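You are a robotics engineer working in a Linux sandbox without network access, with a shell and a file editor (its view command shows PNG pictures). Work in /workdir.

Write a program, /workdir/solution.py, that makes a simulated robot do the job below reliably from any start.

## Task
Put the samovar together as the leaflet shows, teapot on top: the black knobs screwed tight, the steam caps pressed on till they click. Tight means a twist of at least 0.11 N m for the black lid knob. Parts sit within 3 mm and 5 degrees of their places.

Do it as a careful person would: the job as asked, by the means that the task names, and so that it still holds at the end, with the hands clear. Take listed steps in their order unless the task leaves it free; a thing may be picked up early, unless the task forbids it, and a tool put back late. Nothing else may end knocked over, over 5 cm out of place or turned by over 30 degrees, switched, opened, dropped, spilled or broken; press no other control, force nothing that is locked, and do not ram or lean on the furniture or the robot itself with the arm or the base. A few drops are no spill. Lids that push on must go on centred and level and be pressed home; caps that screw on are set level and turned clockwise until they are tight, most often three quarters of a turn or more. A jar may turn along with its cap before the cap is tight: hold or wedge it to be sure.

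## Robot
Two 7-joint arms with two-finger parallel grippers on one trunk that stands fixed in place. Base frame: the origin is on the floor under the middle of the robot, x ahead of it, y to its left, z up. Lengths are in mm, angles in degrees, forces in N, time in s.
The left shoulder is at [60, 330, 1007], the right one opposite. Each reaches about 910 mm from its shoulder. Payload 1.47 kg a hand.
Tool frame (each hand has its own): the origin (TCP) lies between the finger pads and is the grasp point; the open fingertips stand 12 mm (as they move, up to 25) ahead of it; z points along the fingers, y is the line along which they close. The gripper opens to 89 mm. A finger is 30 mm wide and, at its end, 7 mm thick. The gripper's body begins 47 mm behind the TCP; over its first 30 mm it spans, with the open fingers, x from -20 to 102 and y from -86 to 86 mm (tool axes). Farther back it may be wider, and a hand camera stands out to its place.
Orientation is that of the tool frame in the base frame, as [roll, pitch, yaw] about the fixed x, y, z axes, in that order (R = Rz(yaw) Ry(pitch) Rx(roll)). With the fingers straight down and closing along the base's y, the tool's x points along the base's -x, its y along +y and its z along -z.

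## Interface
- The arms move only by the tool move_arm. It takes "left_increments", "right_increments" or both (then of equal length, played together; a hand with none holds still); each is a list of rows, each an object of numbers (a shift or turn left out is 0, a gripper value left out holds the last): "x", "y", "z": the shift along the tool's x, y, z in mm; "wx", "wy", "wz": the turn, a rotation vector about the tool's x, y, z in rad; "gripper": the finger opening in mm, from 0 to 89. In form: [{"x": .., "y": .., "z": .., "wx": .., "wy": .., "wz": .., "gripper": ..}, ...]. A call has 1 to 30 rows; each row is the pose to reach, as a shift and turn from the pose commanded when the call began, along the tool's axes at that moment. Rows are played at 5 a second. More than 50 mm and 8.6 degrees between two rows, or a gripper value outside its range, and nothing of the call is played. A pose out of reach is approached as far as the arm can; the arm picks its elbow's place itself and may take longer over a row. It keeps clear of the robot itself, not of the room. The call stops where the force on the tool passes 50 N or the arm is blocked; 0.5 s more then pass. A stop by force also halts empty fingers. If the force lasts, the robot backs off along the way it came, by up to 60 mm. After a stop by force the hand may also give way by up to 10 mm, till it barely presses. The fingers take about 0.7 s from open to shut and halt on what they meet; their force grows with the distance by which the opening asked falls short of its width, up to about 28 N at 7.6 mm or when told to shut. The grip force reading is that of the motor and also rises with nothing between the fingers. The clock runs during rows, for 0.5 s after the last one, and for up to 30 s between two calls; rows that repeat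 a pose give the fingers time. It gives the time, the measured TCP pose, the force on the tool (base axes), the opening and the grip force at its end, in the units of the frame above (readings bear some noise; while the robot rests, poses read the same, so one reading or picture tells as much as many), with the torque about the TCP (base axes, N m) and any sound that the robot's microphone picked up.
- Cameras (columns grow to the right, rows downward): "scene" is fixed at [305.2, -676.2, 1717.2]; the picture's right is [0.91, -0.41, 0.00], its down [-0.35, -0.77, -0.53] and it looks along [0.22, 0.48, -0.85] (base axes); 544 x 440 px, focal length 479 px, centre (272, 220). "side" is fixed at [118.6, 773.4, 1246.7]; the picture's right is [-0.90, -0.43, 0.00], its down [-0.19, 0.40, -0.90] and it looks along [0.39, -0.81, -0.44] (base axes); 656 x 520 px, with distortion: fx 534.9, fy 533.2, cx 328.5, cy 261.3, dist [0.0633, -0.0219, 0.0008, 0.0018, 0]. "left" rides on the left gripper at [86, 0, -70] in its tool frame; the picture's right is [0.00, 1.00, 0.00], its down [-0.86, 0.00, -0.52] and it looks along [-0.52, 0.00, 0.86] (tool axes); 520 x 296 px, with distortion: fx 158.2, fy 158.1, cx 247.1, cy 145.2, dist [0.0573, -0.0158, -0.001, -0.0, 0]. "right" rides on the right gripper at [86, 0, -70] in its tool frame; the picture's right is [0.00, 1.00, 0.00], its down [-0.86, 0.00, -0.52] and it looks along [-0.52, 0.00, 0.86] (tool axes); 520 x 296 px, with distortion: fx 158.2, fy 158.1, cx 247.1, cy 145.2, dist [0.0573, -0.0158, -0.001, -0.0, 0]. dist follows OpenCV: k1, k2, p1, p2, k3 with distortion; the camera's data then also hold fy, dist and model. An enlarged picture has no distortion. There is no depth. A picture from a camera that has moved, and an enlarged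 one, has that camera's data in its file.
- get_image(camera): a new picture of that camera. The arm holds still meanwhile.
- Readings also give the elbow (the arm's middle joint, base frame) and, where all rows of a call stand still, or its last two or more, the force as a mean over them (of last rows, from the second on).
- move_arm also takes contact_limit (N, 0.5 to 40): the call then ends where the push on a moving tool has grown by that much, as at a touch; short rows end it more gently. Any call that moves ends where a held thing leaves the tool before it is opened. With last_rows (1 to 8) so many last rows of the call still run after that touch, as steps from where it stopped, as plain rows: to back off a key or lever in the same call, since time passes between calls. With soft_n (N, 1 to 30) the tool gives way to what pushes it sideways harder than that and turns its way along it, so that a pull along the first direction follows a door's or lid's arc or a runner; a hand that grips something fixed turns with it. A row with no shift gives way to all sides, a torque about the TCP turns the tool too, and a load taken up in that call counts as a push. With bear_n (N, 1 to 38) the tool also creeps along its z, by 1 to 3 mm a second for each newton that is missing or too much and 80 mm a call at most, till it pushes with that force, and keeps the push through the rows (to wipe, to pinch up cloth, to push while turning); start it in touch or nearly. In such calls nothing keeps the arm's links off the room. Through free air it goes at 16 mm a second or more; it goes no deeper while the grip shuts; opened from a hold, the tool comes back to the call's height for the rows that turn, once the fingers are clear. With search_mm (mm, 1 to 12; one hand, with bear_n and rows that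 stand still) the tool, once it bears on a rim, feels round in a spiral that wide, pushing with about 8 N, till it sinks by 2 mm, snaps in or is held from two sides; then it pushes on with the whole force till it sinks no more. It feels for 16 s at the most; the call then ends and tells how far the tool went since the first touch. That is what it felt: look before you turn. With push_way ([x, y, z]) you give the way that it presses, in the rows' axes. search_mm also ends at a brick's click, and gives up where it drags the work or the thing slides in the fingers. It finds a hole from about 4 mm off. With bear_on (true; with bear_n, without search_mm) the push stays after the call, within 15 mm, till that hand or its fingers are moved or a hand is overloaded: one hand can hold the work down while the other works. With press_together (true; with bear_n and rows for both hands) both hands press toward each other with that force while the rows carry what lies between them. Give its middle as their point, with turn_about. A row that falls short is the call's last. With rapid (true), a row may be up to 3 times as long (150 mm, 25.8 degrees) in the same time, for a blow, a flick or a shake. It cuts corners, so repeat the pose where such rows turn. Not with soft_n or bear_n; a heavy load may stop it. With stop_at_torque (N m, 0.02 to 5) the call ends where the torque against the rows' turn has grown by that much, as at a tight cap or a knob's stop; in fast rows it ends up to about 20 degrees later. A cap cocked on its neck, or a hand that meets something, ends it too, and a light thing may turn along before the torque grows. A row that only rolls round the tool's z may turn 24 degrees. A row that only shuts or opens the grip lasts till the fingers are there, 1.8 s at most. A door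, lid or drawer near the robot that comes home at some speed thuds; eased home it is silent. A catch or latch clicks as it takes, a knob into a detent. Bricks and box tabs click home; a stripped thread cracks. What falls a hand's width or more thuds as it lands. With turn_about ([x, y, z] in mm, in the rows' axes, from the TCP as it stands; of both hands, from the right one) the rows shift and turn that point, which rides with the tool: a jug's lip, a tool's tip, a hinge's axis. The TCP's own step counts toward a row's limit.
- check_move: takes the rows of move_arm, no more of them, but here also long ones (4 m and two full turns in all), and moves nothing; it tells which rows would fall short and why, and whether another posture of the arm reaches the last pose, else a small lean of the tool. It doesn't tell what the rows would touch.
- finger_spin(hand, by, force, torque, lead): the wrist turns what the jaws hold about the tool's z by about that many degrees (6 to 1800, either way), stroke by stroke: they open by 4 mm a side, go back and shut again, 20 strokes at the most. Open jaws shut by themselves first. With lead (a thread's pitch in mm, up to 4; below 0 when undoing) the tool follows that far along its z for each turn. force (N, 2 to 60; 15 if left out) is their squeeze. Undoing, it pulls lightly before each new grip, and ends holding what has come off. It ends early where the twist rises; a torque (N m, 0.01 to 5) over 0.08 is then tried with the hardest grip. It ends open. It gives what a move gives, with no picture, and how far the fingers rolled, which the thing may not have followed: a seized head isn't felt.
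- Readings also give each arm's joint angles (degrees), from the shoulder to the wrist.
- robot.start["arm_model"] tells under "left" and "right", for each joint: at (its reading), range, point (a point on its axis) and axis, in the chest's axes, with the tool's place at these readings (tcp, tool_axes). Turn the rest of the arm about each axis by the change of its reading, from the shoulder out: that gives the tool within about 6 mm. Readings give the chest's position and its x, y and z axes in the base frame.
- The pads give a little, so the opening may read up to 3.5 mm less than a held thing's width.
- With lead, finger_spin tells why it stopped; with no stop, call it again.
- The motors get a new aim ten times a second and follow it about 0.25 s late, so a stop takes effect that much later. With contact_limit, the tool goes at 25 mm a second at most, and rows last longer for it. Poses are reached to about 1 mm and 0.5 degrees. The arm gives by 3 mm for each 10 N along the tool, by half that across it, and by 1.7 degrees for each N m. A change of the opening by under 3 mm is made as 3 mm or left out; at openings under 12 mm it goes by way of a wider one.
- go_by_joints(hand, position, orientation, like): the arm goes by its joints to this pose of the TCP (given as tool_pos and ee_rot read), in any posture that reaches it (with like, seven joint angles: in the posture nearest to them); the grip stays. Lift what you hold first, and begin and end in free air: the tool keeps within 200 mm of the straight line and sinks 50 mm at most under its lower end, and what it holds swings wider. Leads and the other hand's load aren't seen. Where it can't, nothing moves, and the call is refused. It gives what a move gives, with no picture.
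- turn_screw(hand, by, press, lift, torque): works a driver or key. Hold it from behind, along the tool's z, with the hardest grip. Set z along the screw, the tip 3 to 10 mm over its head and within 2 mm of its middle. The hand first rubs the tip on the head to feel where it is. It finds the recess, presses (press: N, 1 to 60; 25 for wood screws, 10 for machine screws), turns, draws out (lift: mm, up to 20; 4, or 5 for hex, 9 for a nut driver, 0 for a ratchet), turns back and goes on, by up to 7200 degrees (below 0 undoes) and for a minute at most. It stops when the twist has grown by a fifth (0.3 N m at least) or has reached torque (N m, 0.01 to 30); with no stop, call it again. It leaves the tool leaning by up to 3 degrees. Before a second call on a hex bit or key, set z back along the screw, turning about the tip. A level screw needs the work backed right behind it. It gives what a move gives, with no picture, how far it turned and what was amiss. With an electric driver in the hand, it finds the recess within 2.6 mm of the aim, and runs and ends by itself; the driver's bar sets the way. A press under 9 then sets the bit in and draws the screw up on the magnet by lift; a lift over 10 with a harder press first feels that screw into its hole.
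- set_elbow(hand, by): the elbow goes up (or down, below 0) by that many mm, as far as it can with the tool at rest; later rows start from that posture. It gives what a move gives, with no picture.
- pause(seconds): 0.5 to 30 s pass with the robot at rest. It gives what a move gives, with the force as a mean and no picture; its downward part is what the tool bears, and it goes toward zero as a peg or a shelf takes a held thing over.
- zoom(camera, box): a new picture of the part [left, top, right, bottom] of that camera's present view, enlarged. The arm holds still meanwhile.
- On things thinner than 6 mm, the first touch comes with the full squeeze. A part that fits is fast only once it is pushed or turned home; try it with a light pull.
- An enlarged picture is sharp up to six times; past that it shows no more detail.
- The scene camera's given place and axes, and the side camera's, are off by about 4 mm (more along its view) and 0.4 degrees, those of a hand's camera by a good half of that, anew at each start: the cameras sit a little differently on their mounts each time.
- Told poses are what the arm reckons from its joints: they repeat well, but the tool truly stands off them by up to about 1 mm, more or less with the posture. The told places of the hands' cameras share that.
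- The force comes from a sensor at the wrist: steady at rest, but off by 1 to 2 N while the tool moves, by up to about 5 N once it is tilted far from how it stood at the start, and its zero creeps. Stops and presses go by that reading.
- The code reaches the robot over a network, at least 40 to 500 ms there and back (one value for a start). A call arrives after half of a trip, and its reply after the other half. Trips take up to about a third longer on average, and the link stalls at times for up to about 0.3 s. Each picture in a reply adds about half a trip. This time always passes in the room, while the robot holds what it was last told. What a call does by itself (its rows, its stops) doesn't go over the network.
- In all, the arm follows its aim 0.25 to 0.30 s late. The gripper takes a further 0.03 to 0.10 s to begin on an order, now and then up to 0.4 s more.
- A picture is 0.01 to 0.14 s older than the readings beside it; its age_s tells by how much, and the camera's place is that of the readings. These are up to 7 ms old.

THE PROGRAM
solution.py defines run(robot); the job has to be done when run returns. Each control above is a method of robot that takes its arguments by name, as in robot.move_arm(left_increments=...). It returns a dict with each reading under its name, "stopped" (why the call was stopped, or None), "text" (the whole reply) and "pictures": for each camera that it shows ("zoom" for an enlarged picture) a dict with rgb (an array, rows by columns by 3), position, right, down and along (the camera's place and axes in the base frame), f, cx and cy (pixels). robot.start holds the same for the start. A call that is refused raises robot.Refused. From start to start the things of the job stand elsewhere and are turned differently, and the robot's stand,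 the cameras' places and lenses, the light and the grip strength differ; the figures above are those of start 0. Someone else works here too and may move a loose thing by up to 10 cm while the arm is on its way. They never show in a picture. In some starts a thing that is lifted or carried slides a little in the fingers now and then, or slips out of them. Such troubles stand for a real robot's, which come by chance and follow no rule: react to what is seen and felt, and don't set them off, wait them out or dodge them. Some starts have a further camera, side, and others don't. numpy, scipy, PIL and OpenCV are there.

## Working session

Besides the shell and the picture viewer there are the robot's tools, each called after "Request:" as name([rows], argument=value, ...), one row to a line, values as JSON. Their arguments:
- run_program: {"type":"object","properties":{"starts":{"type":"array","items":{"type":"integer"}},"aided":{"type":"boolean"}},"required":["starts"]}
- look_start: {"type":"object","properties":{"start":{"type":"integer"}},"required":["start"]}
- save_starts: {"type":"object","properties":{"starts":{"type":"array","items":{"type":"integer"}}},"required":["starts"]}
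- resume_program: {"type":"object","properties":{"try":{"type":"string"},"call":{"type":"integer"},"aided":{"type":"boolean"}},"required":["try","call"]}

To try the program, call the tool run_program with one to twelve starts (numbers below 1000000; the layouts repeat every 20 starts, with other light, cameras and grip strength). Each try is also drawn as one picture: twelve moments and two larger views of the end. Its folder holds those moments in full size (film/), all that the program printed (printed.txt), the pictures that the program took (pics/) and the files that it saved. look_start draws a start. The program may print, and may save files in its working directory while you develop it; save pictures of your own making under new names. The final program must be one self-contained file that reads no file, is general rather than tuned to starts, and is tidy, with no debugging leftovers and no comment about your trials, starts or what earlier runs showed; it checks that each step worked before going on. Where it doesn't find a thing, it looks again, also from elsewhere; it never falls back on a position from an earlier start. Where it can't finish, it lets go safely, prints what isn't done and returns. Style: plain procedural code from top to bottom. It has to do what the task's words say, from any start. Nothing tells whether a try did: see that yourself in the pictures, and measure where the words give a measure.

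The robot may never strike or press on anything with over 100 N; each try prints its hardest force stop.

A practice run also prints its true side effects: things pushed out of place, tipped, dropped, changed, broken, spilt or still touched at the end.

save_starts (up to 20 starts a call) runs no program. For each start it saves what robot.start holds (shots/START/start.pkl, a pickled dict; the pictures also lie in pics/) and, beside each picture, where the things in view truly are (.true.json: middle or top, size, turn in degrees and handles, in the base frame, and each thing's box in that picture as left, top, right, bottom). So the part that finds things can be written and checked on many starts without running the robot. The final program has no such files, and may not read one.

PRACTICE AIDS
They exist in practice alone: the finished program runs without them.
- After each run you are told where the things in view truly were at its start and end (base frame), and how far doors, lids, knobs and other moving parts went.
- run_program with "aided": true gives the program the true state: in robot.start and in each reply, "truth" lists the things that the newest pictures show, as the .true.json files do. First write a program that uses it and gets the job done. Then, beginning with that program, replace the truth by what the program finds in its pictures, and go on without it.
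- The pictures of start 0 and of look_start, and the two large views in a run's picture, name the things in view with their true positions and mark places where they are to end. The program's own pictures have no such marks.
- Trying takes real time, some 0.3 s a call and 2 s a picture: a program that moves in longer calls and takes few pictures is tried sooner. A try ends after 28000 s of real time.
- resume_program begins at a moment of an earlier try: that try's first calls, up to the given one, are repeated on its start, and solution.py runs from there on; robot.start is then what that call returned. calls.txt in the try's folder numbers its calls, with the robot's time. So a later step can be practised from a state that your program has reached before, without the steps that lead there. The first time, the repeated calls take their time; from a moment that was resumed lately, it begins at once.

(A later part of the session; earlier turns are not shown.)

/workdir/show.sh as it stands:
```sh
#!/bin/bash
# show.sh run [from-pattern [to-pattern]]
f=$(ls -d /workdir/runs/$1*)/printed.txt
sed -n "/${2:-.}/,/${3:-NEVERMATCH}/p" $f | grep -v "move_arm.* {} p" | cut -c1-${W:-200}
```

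```bash
cd /workdir && W=210 ./show.sh 016_start7 STEP | grep -v "== state\|truth lid" | head -70; for s in 2 3 5 6 8; do echo $s; grep -h "check_hold" runs/016_start$s/printed.txt | python -c "
import sys,re
for l in sys.stdin:
    d=[float(x) for x in re.search(r'd\[(.*?)\]',l)[1].split()]; sh=float(re.search(r'share ([\d.]+)',l)[1])
    if max(map(abs,d[:3]))>1.5 or max(map(abs,d[3:]))>1.5 or sh<.6: print(l[:170].rstrip())
"; done
```

```text
STEP 0 plug left [345.0 -197.0 799.6 | az -155.0 lean 0.0] [337.5 -11.3 875.5 | az -179.7 lean 0.0] real 81
  fit1 #42 locate plug share 0.66 d[ 0.92 -0.76 -0.11  0.    0.   -0.39] -> [345.9 -197.8 739.9 | az 114.6 lean 0.0]
    #44 t105 move_arm left n2 {'contact_limit': 3} p[345.8, -197.9, 799.2] F[0.0, 0.0, -0.1] T[-0.01, 0.0, 0.0] o52.1 g0.2  
  fit2 #47 check_hold plug share 0.71 d[ 0.54  0.48 -0.75  0.2   0.08 -0.97] -> [346.2 -197.1 768.9 | az 113.6 lean 0.2]
  fit3 #49 sight plug share 0.65 d[0.31 0.83 0.04 0.   0.   0.  ] -> [337.7 -10.5 835.4 | az 0.0 lean 0.0]
  fit4 #50 check_hold plug share 0.59 d[-0.03  0.05 -0.48  0.1   0.83 -0.62] -> [337.9 -11.3 854.1 | az 89.7 lean 0.8]
    #52 t117 move_arm left n5 {'contact_limit': 4} p[336.5, -10.6, 875.0] F[0.7, 0.6, 0.6] T[-0.07, -0.02, -0.01] o35.5 g27.9 stopped in row 5 (left hand): touch 
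  fit5 #53 check_hold plug share 0.69 d[-0.17  0.15 -0.    0.1   0.31 -0.2 ] -> [338.4 -10.3 814.4 | az 90.1 lean 0.3]
   shortfall -1.6 (0, 0) 4
  fit6 #56 inspect plug share 0.71 d[-0.95 -0.57  0.68 -0.17 -0.31  1.8 ] -> [336.9 -11.0 816.7 | az 92.1 lean 0.4]
     truth plug [337.0, -10.0, 845.0] yaw 92.0 tilt 0 [816.0, 874.0]
STEP 1 teapot lid left [476.0 -174.0 780.1 | az -48.0 lean 0.0] [356.0 -214.0 780.4 | az 177.0 lean 0.0] real 118
  fit7 #59 locate teapot lid share 0.70 d[ 0.16 -0.81  0.04  0.    0.    0.  ] -> [476.2 -174.8 740.0 | az -48.0 lean 0.0]
    #61 t133 move_arm left n2 {'contact_limit': 3} p[475.3, -174.3, 780.2] F[-0.1, -0.2, 0.0] T[0.01, -0.01, -0.01] o31.9 g0.2  
  fit8 #64 check_hold teapot lid share 0.81 d[-0.35  0.13 -0.17 -0.17 -0.24  0.  ] -> [476.5 -175.2 769.7 | az -48.0 lean 0.6]
  fit9 #67 check_hold teapot lid share 0.81 d[-0.01 -0.01  0.06 -0.06 -0.05  0.  ] -> [355.8 -213.5 762.4 | az 177.2 lean 0.3]
    #69 t144 move_arm left n3 {'contact_limit': 2} p[356.8, -214.6, 780.8] F[0.1, 0.2, 0.9] T[-0.01, 0.02, 0.0] o16.0 g28.1 stopped in row 3 (left hand): touch 
STEP 1 pan right [421.1 -357.2 769.0 | az 92.0 lean 12.0] [446.5 -174.1 769.3 | az -89.7 lean 12.0] real 144
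  fit10 #77 locate pan share 0.76 d[-0.76 -0.63 -0.05  0.    0.   -0.45] -> [420.2 -353.6 739.9 | az 91.5 lean 0.0]
    #79 t172 move_arm right n2 {'contact_limit': 3} p[420.3, -358.3, 768.5] F[-0.4, 0.2, 0.5] T[-0.02, -0.06, 0.02] o66.9 g0.1  
  fit11 #82 check_hold pan share 0.73 d[ 0.05 -0.02  0.03  0.19 -0.05  0.06] -> [421.0 -353.7 770.0 | az 91.6 lean 0.2]
  fit12 #85 check_hold pan share 0.62 d[ 0.18 -0.04 -0.01 -0.16  0.02 -0.13] -> [447.2 -178.7 761.9 | az -89.8 lean 0.3]
    #87 t186 move_arm right n3 {'contact_limit': 2} p[447.0, -173.8, 768.4] F[0.2, -0.1, 0.0] T[-0.02, 0.04, 0.0] o50.7 g27.2 stopped in row 3 (right hand): touch 
STEP 1 pan right [447.3 -243.2 768.2 | az 90.2 lean 62.0] [446.2 -109.1 781.4 | az 90.3 lean 62.0] real 184
  fit13 #92 locate pan share 0.79 d[-0.18 -0.03 -0.02  0.    0.    0.1 ] -> [446.9 -178.5 740.3 | az -89.7 lean 0.0]
    #94 t200 move_arm right n2 {'contact_limit': 3} p[446.9, -243.4, 767.7] F[1.0, 0.5, -0.4] T[0.01, 0.06, 0.08] o31.9 g0.1  
TROUBLE the right hand did not arrive: stopped in row 2 (right hand): the held thing left the tool; the commanded pose is now the measured one
    #97 t204 pause right n0 {'seconds': 1} p[447.4, -243.7, 797.7] F[1.24, 0.5, -0.6] T[0.04, 0.08, 0.11] o0.0 g22.3  
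     truth pan [449.0, -183.0, 749.0] yaw -91.0 tilt 0 [740.0, 759.0]
     truth pan [449.0, -183.0, 749.0] yaw -91.0 tilt 0 [740.0, 759.0]
  refound [449.0 -183.0 740.0 | az -91.0 lean 0.0]
STEP 1 pan right [447.9 -247.8 767.8 | az 89.0 lean 62.0] [446.2 -109.1 781.4 | az 90.3 lean 62.0] real 203
  fit14 #103 locate pan share 0.79 d[-0.36 -0.43 -0.07  0.    0.   -0.09] -> [448.6 -183.4 739.9 | az -91.1 lean 0.0]
    #105 t210 move_arm right n2 {'contact_limit': 3} p[446.9, -248.5, 768.2] F[1.1, 0.5, -0.5] T[0.03, 0.07, 0.1] o31.9 g0.1  
  fit15 #108 check_hold pan share 0.82 d[ 0.22  0.21 -0.12  0.1   0.02 -0.26] -> [448.1 -183.5 769.3 | az -91.3 lean 0.1]
  fit16 #110 sight pan share 0.63 d[-0.77 -0.45 -0.18  0.    0.    0.  ] -> [445.2 -63.3 762.2 | az 0.0 lean 0.0]
  fit17 #111 check_hold pan share 0.80 d[-0.01 -0.08  0.03 -0.13 -0.1  -0.01] -> [446.7 -143.1 753.7 | az -90.1 lean 0.2]
    #113 t217 move_arm right n12 {'contact_limit': 4} p[446.2, -191.9, 780.9] F[1.0, 0.6, -1.2] T[-0.04, 0.06, 0.08] o16.7 g27.5 stopped in row 2 (right hand): touch 
  fit18 #114 check_hold pan share 0.80 d[-0.2   0.02  0.52  0.65  0.05  0.13] -> [445.2 -126.4 753.5 | az -89.5 lean 1.1]
   shortfall 81.6 (0, 0) 4
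  fit19 #116 sight pan share 0.69 d[ 0.38  1.36 -0.22  0.    0.    0.  ] -> [445.6 -62.0 762.1 | az 0.0 lean 0.0]
  fit20 #117 check_hold pan share 0.79 d[-0.01 -0.12 -0.15 -0.37 -0.09  0.09] -> [445.5 -144.7 753.6 | az -89.5 lean 0.4]
    #119 t226 move_arm right n12 {'contact_limit': 4} p[446.6, -108.3, 781.8] F[1.1, 0.2, -1.2] T[-0.03, 0.08, 0.1] o16.7 g27.5 stopped in row 12 (right hand): touch 
   shortfall -0.0 (0, 0) 4
  fit21 #122 inspect pan share 0.75 d[ 0.84 -0.4  -0.91 -0.52  0.   -0.2 ] -> [446.3 -43.8 752.4 | az -89.9 lean 0.5]
     truth pan [446.0, -43.0, 762.0] yaw -89.0 tilt 0 [753.0, 772.0]
STEP 2 tube left [629.0 64.0 877.7 | az -144.0 lean 0.0] [445.3 -9.0 948.0 | az 0.3 lean 0.0] real 232
  fit22 #128 locate tube share 0.69 d[ 0.76 -0.17 -0.03  0.    0.    0.  ] -> [629.8 63.8 740.0 | az -144.0 lean 0.0]
    #130 t251 move_arm left n2 {'contact_limit': 3} p[629.7, 63.7, 878.1] F[0.1, 0.4, -0.3] T[-0.06, 0.02, -0.01] o59.7 g0.1  
  fit23 #133 check_hold tube share 0.73 d[ 0.43 -0.38 -0.96 -0.54  0.1   0.01] -> [630.2 63.1 769.3 | az -144.0 lean 0.5]
TROUBLE the left hand did not arrive: stopped in row 15 (left hand): the held thing left the tool; the commanded pose is now the measured one
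    #135 t260 pause left n0 {'seconds': 1} p[566.6, 29.8, 1120.1] F[0.1, 0.04, -0.11] T[0.0, -0.01, -0.01] o0.0 g20.8  
     truth tube [674.0, 9.0, 762.0] yaw -106.0 tilt 90 [738.0, 786.0]
     truth tube [674.0, 9.0, 762.0] yaw -106.0 tilt 90 [738.0, 786.0]
  refound [674.0 9.0 738.0 | az -106.0 lean 0.0]
SKIP tube the left hand did not arrive: stopped in row 15 (left hand): the held thing left the tool; the commanded pose is now the measured one
Traceback (most recent call last):
  File "solution.py", line 1405, in run
    if move.goal is goal: mount_part(move); show_truth(task.name,'lid'); break
                          ~~~~~~~~~~^^^^^^
  File "solution.py", line 1241, in mount_part
    seat = slide_home(arm, goal, move.end)
  File "solution.py", line 1081, in slide_home
    travel(arm, peeking(goal, tool(goal.entry + 15)))
    ~~~~~~^^^^^^^^^^^^^^^^^^^^^^^^^^^^^^^^^^^^^^^^^^^
  File "solution.py", line 697, in travel
    glide(arm, *best, opening=opening)
    ~~~~~^^^^^^^^^^^^^^^^^^^^^^^^^^^^^
  File "solution.py", line 538, in glide
    raise Trouble(f"the {arm.hand} hand did not arrive: {reply['stopped'] or 'it fell short'}")
2
3
5
6
8
```

View /workdir/runs/016_start7/film.png

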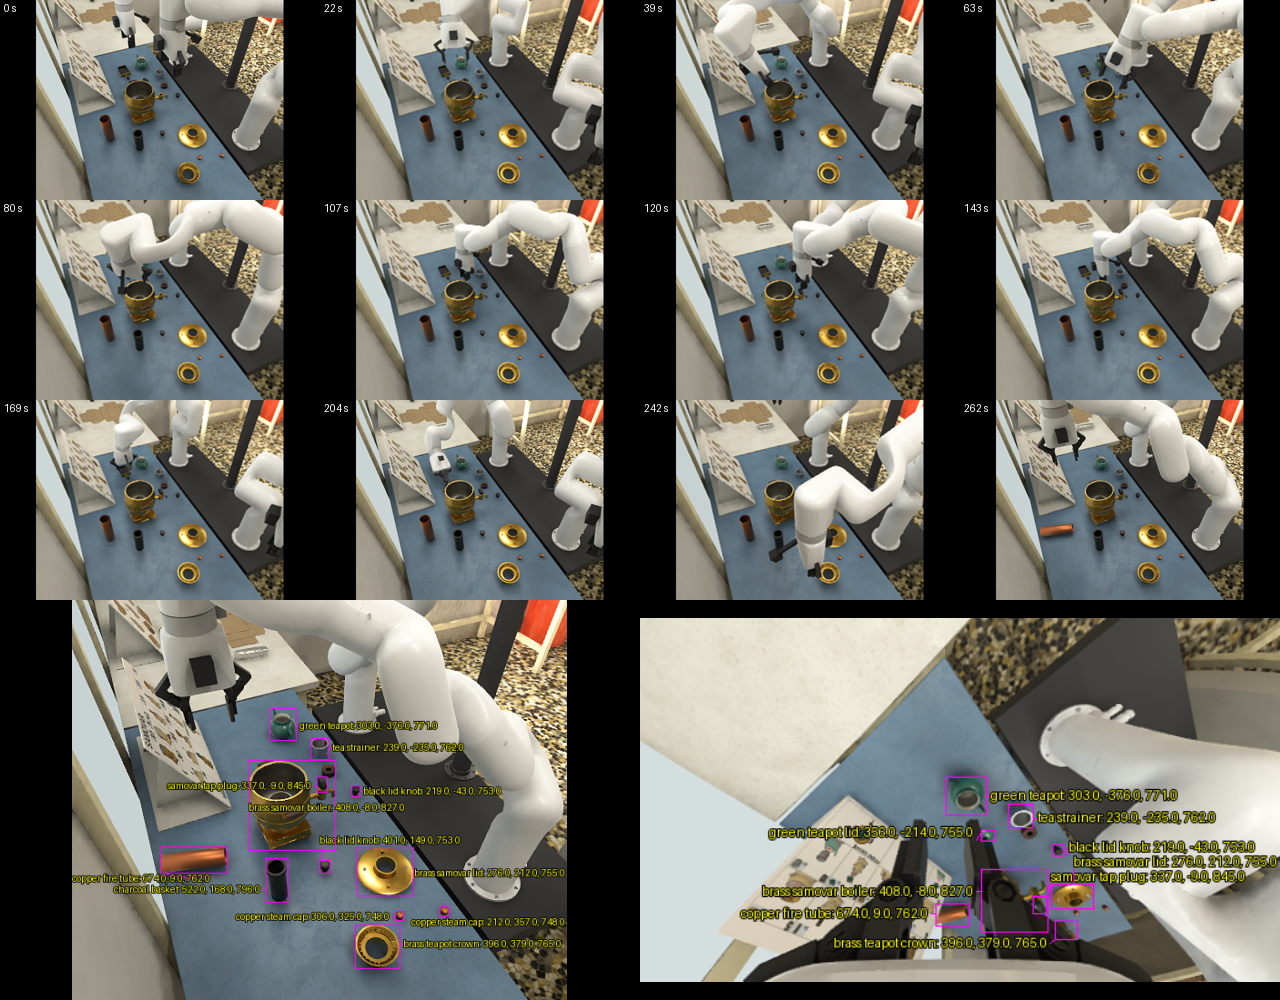

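```bash
cd /workdir; ls; ls dev test runs; wc -l dev/*.py; cat dev/a_geo.py dev/b_parts.py
```

```text
__pycache__
build.sh
dev
pics
runs
shots
show.sh
solution.py
start0
test
dev:
a_geo.py
b_parts.py
c_fit.py
d_arm.py
e_look.py
f_plan.py
h_work.py
hooks.py
i_fasten.py
load.py
mont.py
old
rect.py
tools.py
y_job.py

runs:
002_start0
003_start5
004_start3
005_start3
006_start1
006_start18
007_start2
008_start4
009_start4
010_start3
011_start12
012_start4
013_start4
014_start4
015_start4
016_start0
016_start1
016_start2
016_start3
016_start5
016_start6
016_start7
016_start8

test:
data.py
m1.py
m2.py
m3.py
m4.py
m5.py
pan.py
plan.py
refine.py
see.py
see2.py
templates.py
  221 dev/a_geo.py
   69 dev/b_parts.py
  172 dev/c_fit.py
  241 dev/d_arm.py
   55 dev/e_look.py
  221 dev/f_plan.py
  132 dev/h_work.py
   50 dev/hooks.py
   78 dev/i_fasten.py
    3 dev/load.py
   16 dev/mont.py
   27 dev/rect.py
   65 dev/tools.py
   75 dev/y_job.py
 1425 total
from itertools import islice
from types import SimpleNamespace

import cv2
import numpy as np
from scipy import ndimage
from scipy.optimize import least_squares
from scipy.spatial import Delaunay, cKDTree
from scipy.spatial.transform import Rotation


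# ---------------------------------------------------------------- poses (4 x 4, mm, degrees)

def shift(x=0.0, y=0.0, z=0.0):
    pose = np.eye(4)
    pose[:3, 3] = x, y, z
    return pose


def turn(x=0.0, y=0.0, z=0.0):
    pose = np.eye(4)
    pose[:3, :3] = Rotation.from_rotvec([x, y, z], degrees=True).as_matrix()
    return pose


def inverse(pose):
    return np.linalg.inv(pose)


def place(pose, points):
    return np.asarray(points, float) @ pose[:3, :3].T + pose[:3, 3]


def moved(pose, step):
    """The pose shifted by step[:3] and turned about its own origin by step[3:], in the outer axes."""
    result = turn(*step[3:]) @ pose
    result[:3, 3] = pose[:3, 3] + step[:3]
    return result


def difference(start, end):
    """The step that takes start to end."""
    rotation = Rotation.from_matrix(end[:3, :3] @ start[:3, :3].T).as_rotvec(degrees=True)
    return np.r_[end[:3, 3] - start[:3, 3], rotation]


def wrap(angle, period=360.0):
    return (angle + period / 2) % period - period / 2


def bearing(vector):
    return np.degrees(np.arctan2(vector[1], vector[0]))


def lean(pose):
    return np.degrees(np.arccos(np.clip(pose[2, 2], -1, 1)))


def length(vector):
    return float(np.linalg.norm(vector))


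# ---------------------------------------------------------------- solids

GRID = 5


def solid(outline, depth, at, colour):
    """An anticlockwise outline, spun about z (depth None) or drawn out along z over depth."""
    outline = np.array(outline, float)
    corner = outline.min(0) - 1
    size = np.ceil((outline.max(0) + 1 - corner) * GRID).astype(int)
    filled = np.zeros(size[::-1], np.uint8)
    cv2.fillPoly(filled, [np.round(((outline - corner) * GRID - 0.5) * 16).astype(np.int32)], 1, shift=4)
    return {"outline": outline, "depth": depth, "at": np.eye(4) if at is None else at,
            "colour": colour, "corner": corner, "filled": filled > 0}


def lathe(colour, outline, at=None):
    return solid(outline, None, at, colour)


def prism(colour, outline, low, high, at=None):
    return solid(outline, (low, high), at, colour)


def block(colour, x, y, z, at=None):
    return prism(colour, [(x[0], y[0]), (x[1], y[0]), (x[1], y[1]), (x[0], y[1])], *z, at)


def rods(colour, path, radius):
    result = []
    for start, end in zip(np.array(path[:-1], float), np.array(path[1:], float)):
        span = length(end - start)
        at = shift(*start) @ turn(z=bearing(end - start)) @ turn(y=np.degrees(np.arccos((end - start)[2] / span)))
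        result.append(lathe(colour, [(0, 0), (radius, 0), (radius, span), (0, span)], at))
        result[-1]["open ends"] = True
    return result


def posed(solids, pose):
    return [dict(item, at=pose @ item["at"]) for item in solids]


def inside(item, points):
    """Which of the points, given in the solid's own frame, lie in it."""
    if item["depth"] is None:
        first, second, within = np.hypot(points[..., 0], points[..., 1]), points[..., 2], True
    else:
        first, second = points[..., 0], points[..., 1]
        within = (points[..., 2] > item["depth"][0]) & (points[..., 2] < item["depth"][1])
    rows, columns = item["filled"].shape
    column = np.clip((first - item["corner"][0]) * GRID, 0, columns - 1).astype(int)
    row = np.clip((second - item["corner"][1]) * GRID, 0, rows - 1).astype(int)
    return item["filled"][row, column] & within


def bounds(item):
    low, high = item["outline"].min(0), item["outline"].max(0)
    if item["depth"] is None:
        return np.array([-high[0], -high[0], low[1]]), np.array([high[0], high[0], high[1]])
    return np.r_[low, item["depth"][0]], np.r_[high, item["depth"][1]]


def hidden(solids, points, eye):
    """Which points the solids hide from the eye."""
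    result = np.zeros(len(points), bool)
    for item in solids:
        back = inverse(item["at"])
        start = place(back, points)
        way = place(back, eye) - start
        span = np.linalg.norm(way, axis=1)
        way = way / span[:, None] + 1e-9
        low, high = bounds(item)
        enter = np.minimum((low - start) / way, (high - start) / way).max(1).clip(0.7)
        leave = np.minimum(np.maximum((low - start) / way, (high - start) / way).min(1), span)
        rays = np.flatnonzero((leave > enter) & ~result)
        if len(rays):
            steps = np.linspace(0, 1, int((leave - enter)[rays].max() / 0.8) + 2)
            along = enter[rays, None] + (leave - enter)[rays, None] * steps
            result[rays] = inside(item, start[rays, None] + along[..., None] * way[rays, None]).any(1)
    return result


def stretch(start, end, spacing):
    count = max(1, int(round(length(end - start) / spacing)))
    return start + (end - start) * ((np.arange(count) + 0.5) / count)[:, None]


def ring(radius, height, spacing):
    angles = np.linspace(0, 2 * np.pi, max(8, int(2 * np.pi * radius / spacing)), endpoint=False)
    return np.column_stack([radius * np.cos(angles), radius * np.sin(angles), np.full(len(angles), height)])


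def outward(outline):
    sides = np.roll(outline, -1, axis=0) - outline
    return np.column_stack([sides[:, 1], -sides[:, 0]]) / np.linalg.norm(sides, axis=1)[:, None]


def lathe_edges(item, eye, spacing):
    outline, normals = item["outline"], outward(item["outline"])
    for index, (radius, height) in enumerate(outline):
        before, after = normals[index - 1], normals[index]
        if radius > 0 and not item.get("open ends"):
            points = ring(radius, height, spacing)
            radial = points * [1, 1, 0] / radius
            first, second = radial * before[0] + [0, 0, before[1]], radial * after[0] + [0, 0, after[1]]
            facing = [((eye - points) * normal).sum(1) > 0 for normal in (first, second)]
            keep = (facing[0] | facing[1]) if before @ after < 0.82 else (facing[0] ^ facing[1])
            yield points[keep], np.cross([0, 0, 1], radial)[keep], (first + second)[keep]
        next_radius, next_height = outline[(index + 1) % len(outline)]
        if after[0] > 0.05:
            cosine = (radius - after[1] * (eye[2] - height) / after[0]) / max(length(eye[:2]), 1e-6)
            for side in (1, -1) if abs(cosine) < 1 else ():
                angle = np.arctan2(eye[1], eye[0]) + side * np.arccos(cosine)
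                radial = np.array([np.cos(angle), np.sin(angle), 0])
                start, end = radial * radius + [0, 0, height], radial * next_radius + [0, 0, next_height]
                yield stretch(start, end, spacing), end - start, radial * after[0] + [0, 0, after[1]]


def prism_edges(item, spacing):
    outline, normals = item["outline"], outward(item["outline"])
    for index, corner in enumerate(outline):
        start, end = np.r_[corner, item["depth"][0]], np.r_[corner, item["depth"][1]]
        yield stretch(start, end, spacing), end - start, np.r_[normals[index - 1] + normals[index], 0]
        for height, side in zip(item["depth"], (-1, 1)):
            start, end = np.r_[corner, height], np.r_[outline[(index + 1) % len(outline)], height]
            yield stretch(start, end, spacing), end - start, np.r_[normals[index], side]


def visible_edges(solids, eye, spacing, screens=()):
    """Points on the edges and outlines that the eye sees, and the edges' directions there."""
    points, ways, lifted = [], [], []
    for item in solids:
        spun = item["depth"] is None
        own_eye = place(inverse(item["at"]), eye)
        for spots, way, out in lathe_edges(item, own_eye, spacing) if spun else prism_edges(item, spacing):
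            out = out / np.linalg.norm(out, axis=-1, keepdims=True)
            way = way / np.linalg.norm(way, axis=-1, keepdims=True)
            points.append(place(item["at"], spots))
            lifted.append(place(item["at"], spots + 0.4 * out))
            ways.append(np.broadcast_to(way, spots.shape) @ item["at"][:3, :3].T)
    points, ways, lifted = np.vstack(points), np.vstack(ways), np.vstack(lifted)
    seen = ~hidden(list(solids) + list(screens), lifted, eye)
    return points[seen], ways[seen]


def surface(solids, spacing):
    """Points spread over the solids' surfaces."""
    points = []
    for item in solids:
        outline = item["outline"]
        rim = np.vstack([outline] + [stretch(a, b, spacing) for a, b in zip(outline, np.roll(outline, -1, axis=0))])
        if item["depth"] is None:
            spots = [ring(radius, height, spacing) for radius, height in rim if radius > 0]
        else:
            low, high = item["depth"]
            heights = np.linspace(low, high, int((high - low) / spacing) + 2)
            spots = [np.column_stack([rim, np.full(len(rim), height)]) for height in heights]
        points.append(place(item["at"], np.vstack(spots)))
    return np.vstack(points)


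# ---------------------------------------------------------------- the parts; z = 0 is where each stands

ALONG_X = turn(y=90)
UPRIGHT_XZ = turn(x=90)

TAP_AT = shift(-107.9, 0, 0)
STUDS = [shift(0, 48, 0), shift(0, -48, 0)]
VENTS = [shift(48, 0, 0), shift(-48, 0, 0)]

BOILER = [
    lathe("brass", [(0, 36.5), (42, 36.5), (29, 45.5), (29, 58.5), (48, 65), (62.5, 79), (71.3, 99), (72, 120),
                    (70.5, 145), (63.8, 171), (65, 172), (65, 175), (61.3, 175), (60.4, 172), (67, 145), (67, 99),
                    (62, 85), (48, 73), (35, 70), (24.5, 70), (24.5, 100), (28.5, 109.7), (25.9, 109.7), (22.4, 103),
                    (22.4, 70), (0, 70)]),
    lathe("brass", [(0, 67.5), (8, 67.5), (11.9, 71.4), (11.9, 99.4), (8.9, 99.4), (7.3, 97.8), (7.3, 75.2),
                    (0, 75.2)], TAP_AT),
    *rods("brass", [(-74, 0, 85.5), (-97, 0, 85.5)], 6.9),
    *rods("brass", [(-119, 0, 85.5), (-133, 0, 84.5), (-138.6, 0, 78.3), (-141, 0, 61)], 4.9),
    block("brass", (-54.3, 54.3), (-54.3, 54.3), (32.6, 36.5)),
    block("brass", (-54.3, 54.3), (-54.3, 54.3), (9.5, 12.6)),
    block("brass", (-52.8, -25.9), (-52.8, 52.8), (12.6, 32.6)),
    block("brass", (25.9, 52.8), (-52.8, 52.8), (12.6, 32.6)),
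    *[item for side in (90, -90) for item in rods("brown", [(-21, side, 149), (21, side, 149)], 7)],
]

SHAPES = {
    "boiler": BOILER,
    "plug": [lathe("brass", [(0, 0), (5.6, 0), (6.9, 1.3), (6.9, 24), (11, 24), (11, 26.8), (5, 29), (0, 29)]),
             prism("black", [(-4.5, 28.6), (4.5, 28.6), (16.6, 37.6), (18, 49.8), (9, 57.8), (-9, 57.8), (-18, 49.8),
                             (-16.6, 37.6)], -4.9, 4.9, UPRIGHT_XZ)],
    "pan": [block("black", (-63.8, 18.4), (-25.3, 25.3), (0, 2.1)),
            block("black", (-63.8, 18.4), (-25.3, -23.4), (2.1, 18.2)),
            block("black", (-63.8, 18.4), (23.4, 25.3), (2.1, 18.2)),
            block("black", (-63.8, -61.5), (-23.4, 23.4), (2.1, 18.2)),
            block("brass", (18.4, 21.3), (-29.8, 29.8), (0, 18.7)),
            *rods("brass", [(21.3, 0, 9.6), (43.4, 0, 9.6)], 3.7),
            lathe("black", [(0, 43.4), (5.8, 43.4), (8.2, 46.6), (8.2, 61.4), (5.6, 64.3), (0, 64.3)],
                  shift(z=9.6) @ ALONG_X)],
    "tube": [lathe("copper", [(20.6, 0), (21.85, 0), (21.85, 145), (20.6, 145)])],
    "basket": [lathe("black", [(0, 0), (15.8, 0), (18.6, 3), (18.6, 100.2), (21.4, 100.2), (21.4, 112.1),
                               (16.8, 112.1), (16.8, 3), (0, 3)])],
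    "lid": [lathe("brass", [(55, 0), (57.4, 0), (57.4, 7), (65.9, 7), (65.9, 9), (48, 10.5), (26.9, 11), (25.9, 30),
                            (22.3, 30), (22.3, 8.3), (55, 7)]),
            *[lathe("steel", [(0, 10), (3, 10), (3, 19.8), (1.9, 21.2), (0, 21.2)], at) for at in STUDS],
            *[lathe("brass", [(0, 10), (4, 10), (4, 17.9), (2.9, 19.1), (0, 19.1)], at) for at in VENTS]],
    "knob": [lathe("black", [(0, 0), (6.9, 0), (6.9, 10.8), (11.5, 13.8), (11.5, 23.8), (8, 26.8), (0, 26.8)])],
    "cap": [lathe("copper", [(0, 0), (8, 0), (8, 11.7), (3.7, 14.8), (0, 14.8)])],
    "crown": [lathe("brass", [(22.3, 0), (25.9, 0), (25.9, 28), (35.7, 35.6), (42.5, 49.9), (38.9, 49.9),
                              (30.9, 40.9), (30.9, 36), (22.3, 36)])],
    "teapot": [lathe("green", [(0, 0), (28.8, 0), (28.8, 6.2), (37.6, 14.2), (41.2, 24), (41.1, 33), (37, 43.8),
                               (27.5, 52.9), (27.5, 62.9), (25.2, 62.9), (25.2, 49), (0, 49)]),
               *rods("green", [(42, 0, 25), (54.2, 0, 32.7)], 6),
               *rods("green", [(54.2, 0, 32.7), (58.6, 0, 47.1)], 4.9),
               *rods("green", [(58.6, 0, 47.1), (67.6, 0, 57)], 3.7),
               *rods("green", [(-36, 0, 45.6), (-55.9, 0, 49.7), (-63.5, 0, 45.2), (-65.5, 0, 37), (-63.7, 0, 29.6),
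                               (-58.6, 0, 25.9), (-43, 0, 22)], 3.8)],
    "strainer": [lathe("steel", [(0, 0), (19, 0), (23.2, 4.9), (23.2, 33.9), (26.45, 33.9), (26.45, 43.9),
                                 (21.8, 43.9), (21, 5), (0, 2)])],
    "teapot lid": [lathe("green", [(0, 0), (19.2, 0), (20.5, 6.8), (26.4, 6.8), (26.4, 8.8), (18, 11), (5.1, 13.5),
                                   (0, 13.5)]),
                   lathe("black", [(0, 13.5), (5.1, 13.5), (7.95, 17.7), (7.95, 26.7), (5, 29.7), (0, 29.7)])],
    "ring": [lathe("brown", [(7, 0), (21, 0), (21, 16), (7, 16)])],
    "leaflet": [prism("paper", [(0, 0), (193, 0), (135, 265)], -210, 210, UPRIGHT_XZ)],
}

CLOUDS = {name: surface(solids, 12 if name == "leaflet" else 5) for name, solids in SHAPES.items()}
HEIGHTS = {name: cloud[:, 2].max() for name, cloud in CLOUDS.items()}
```

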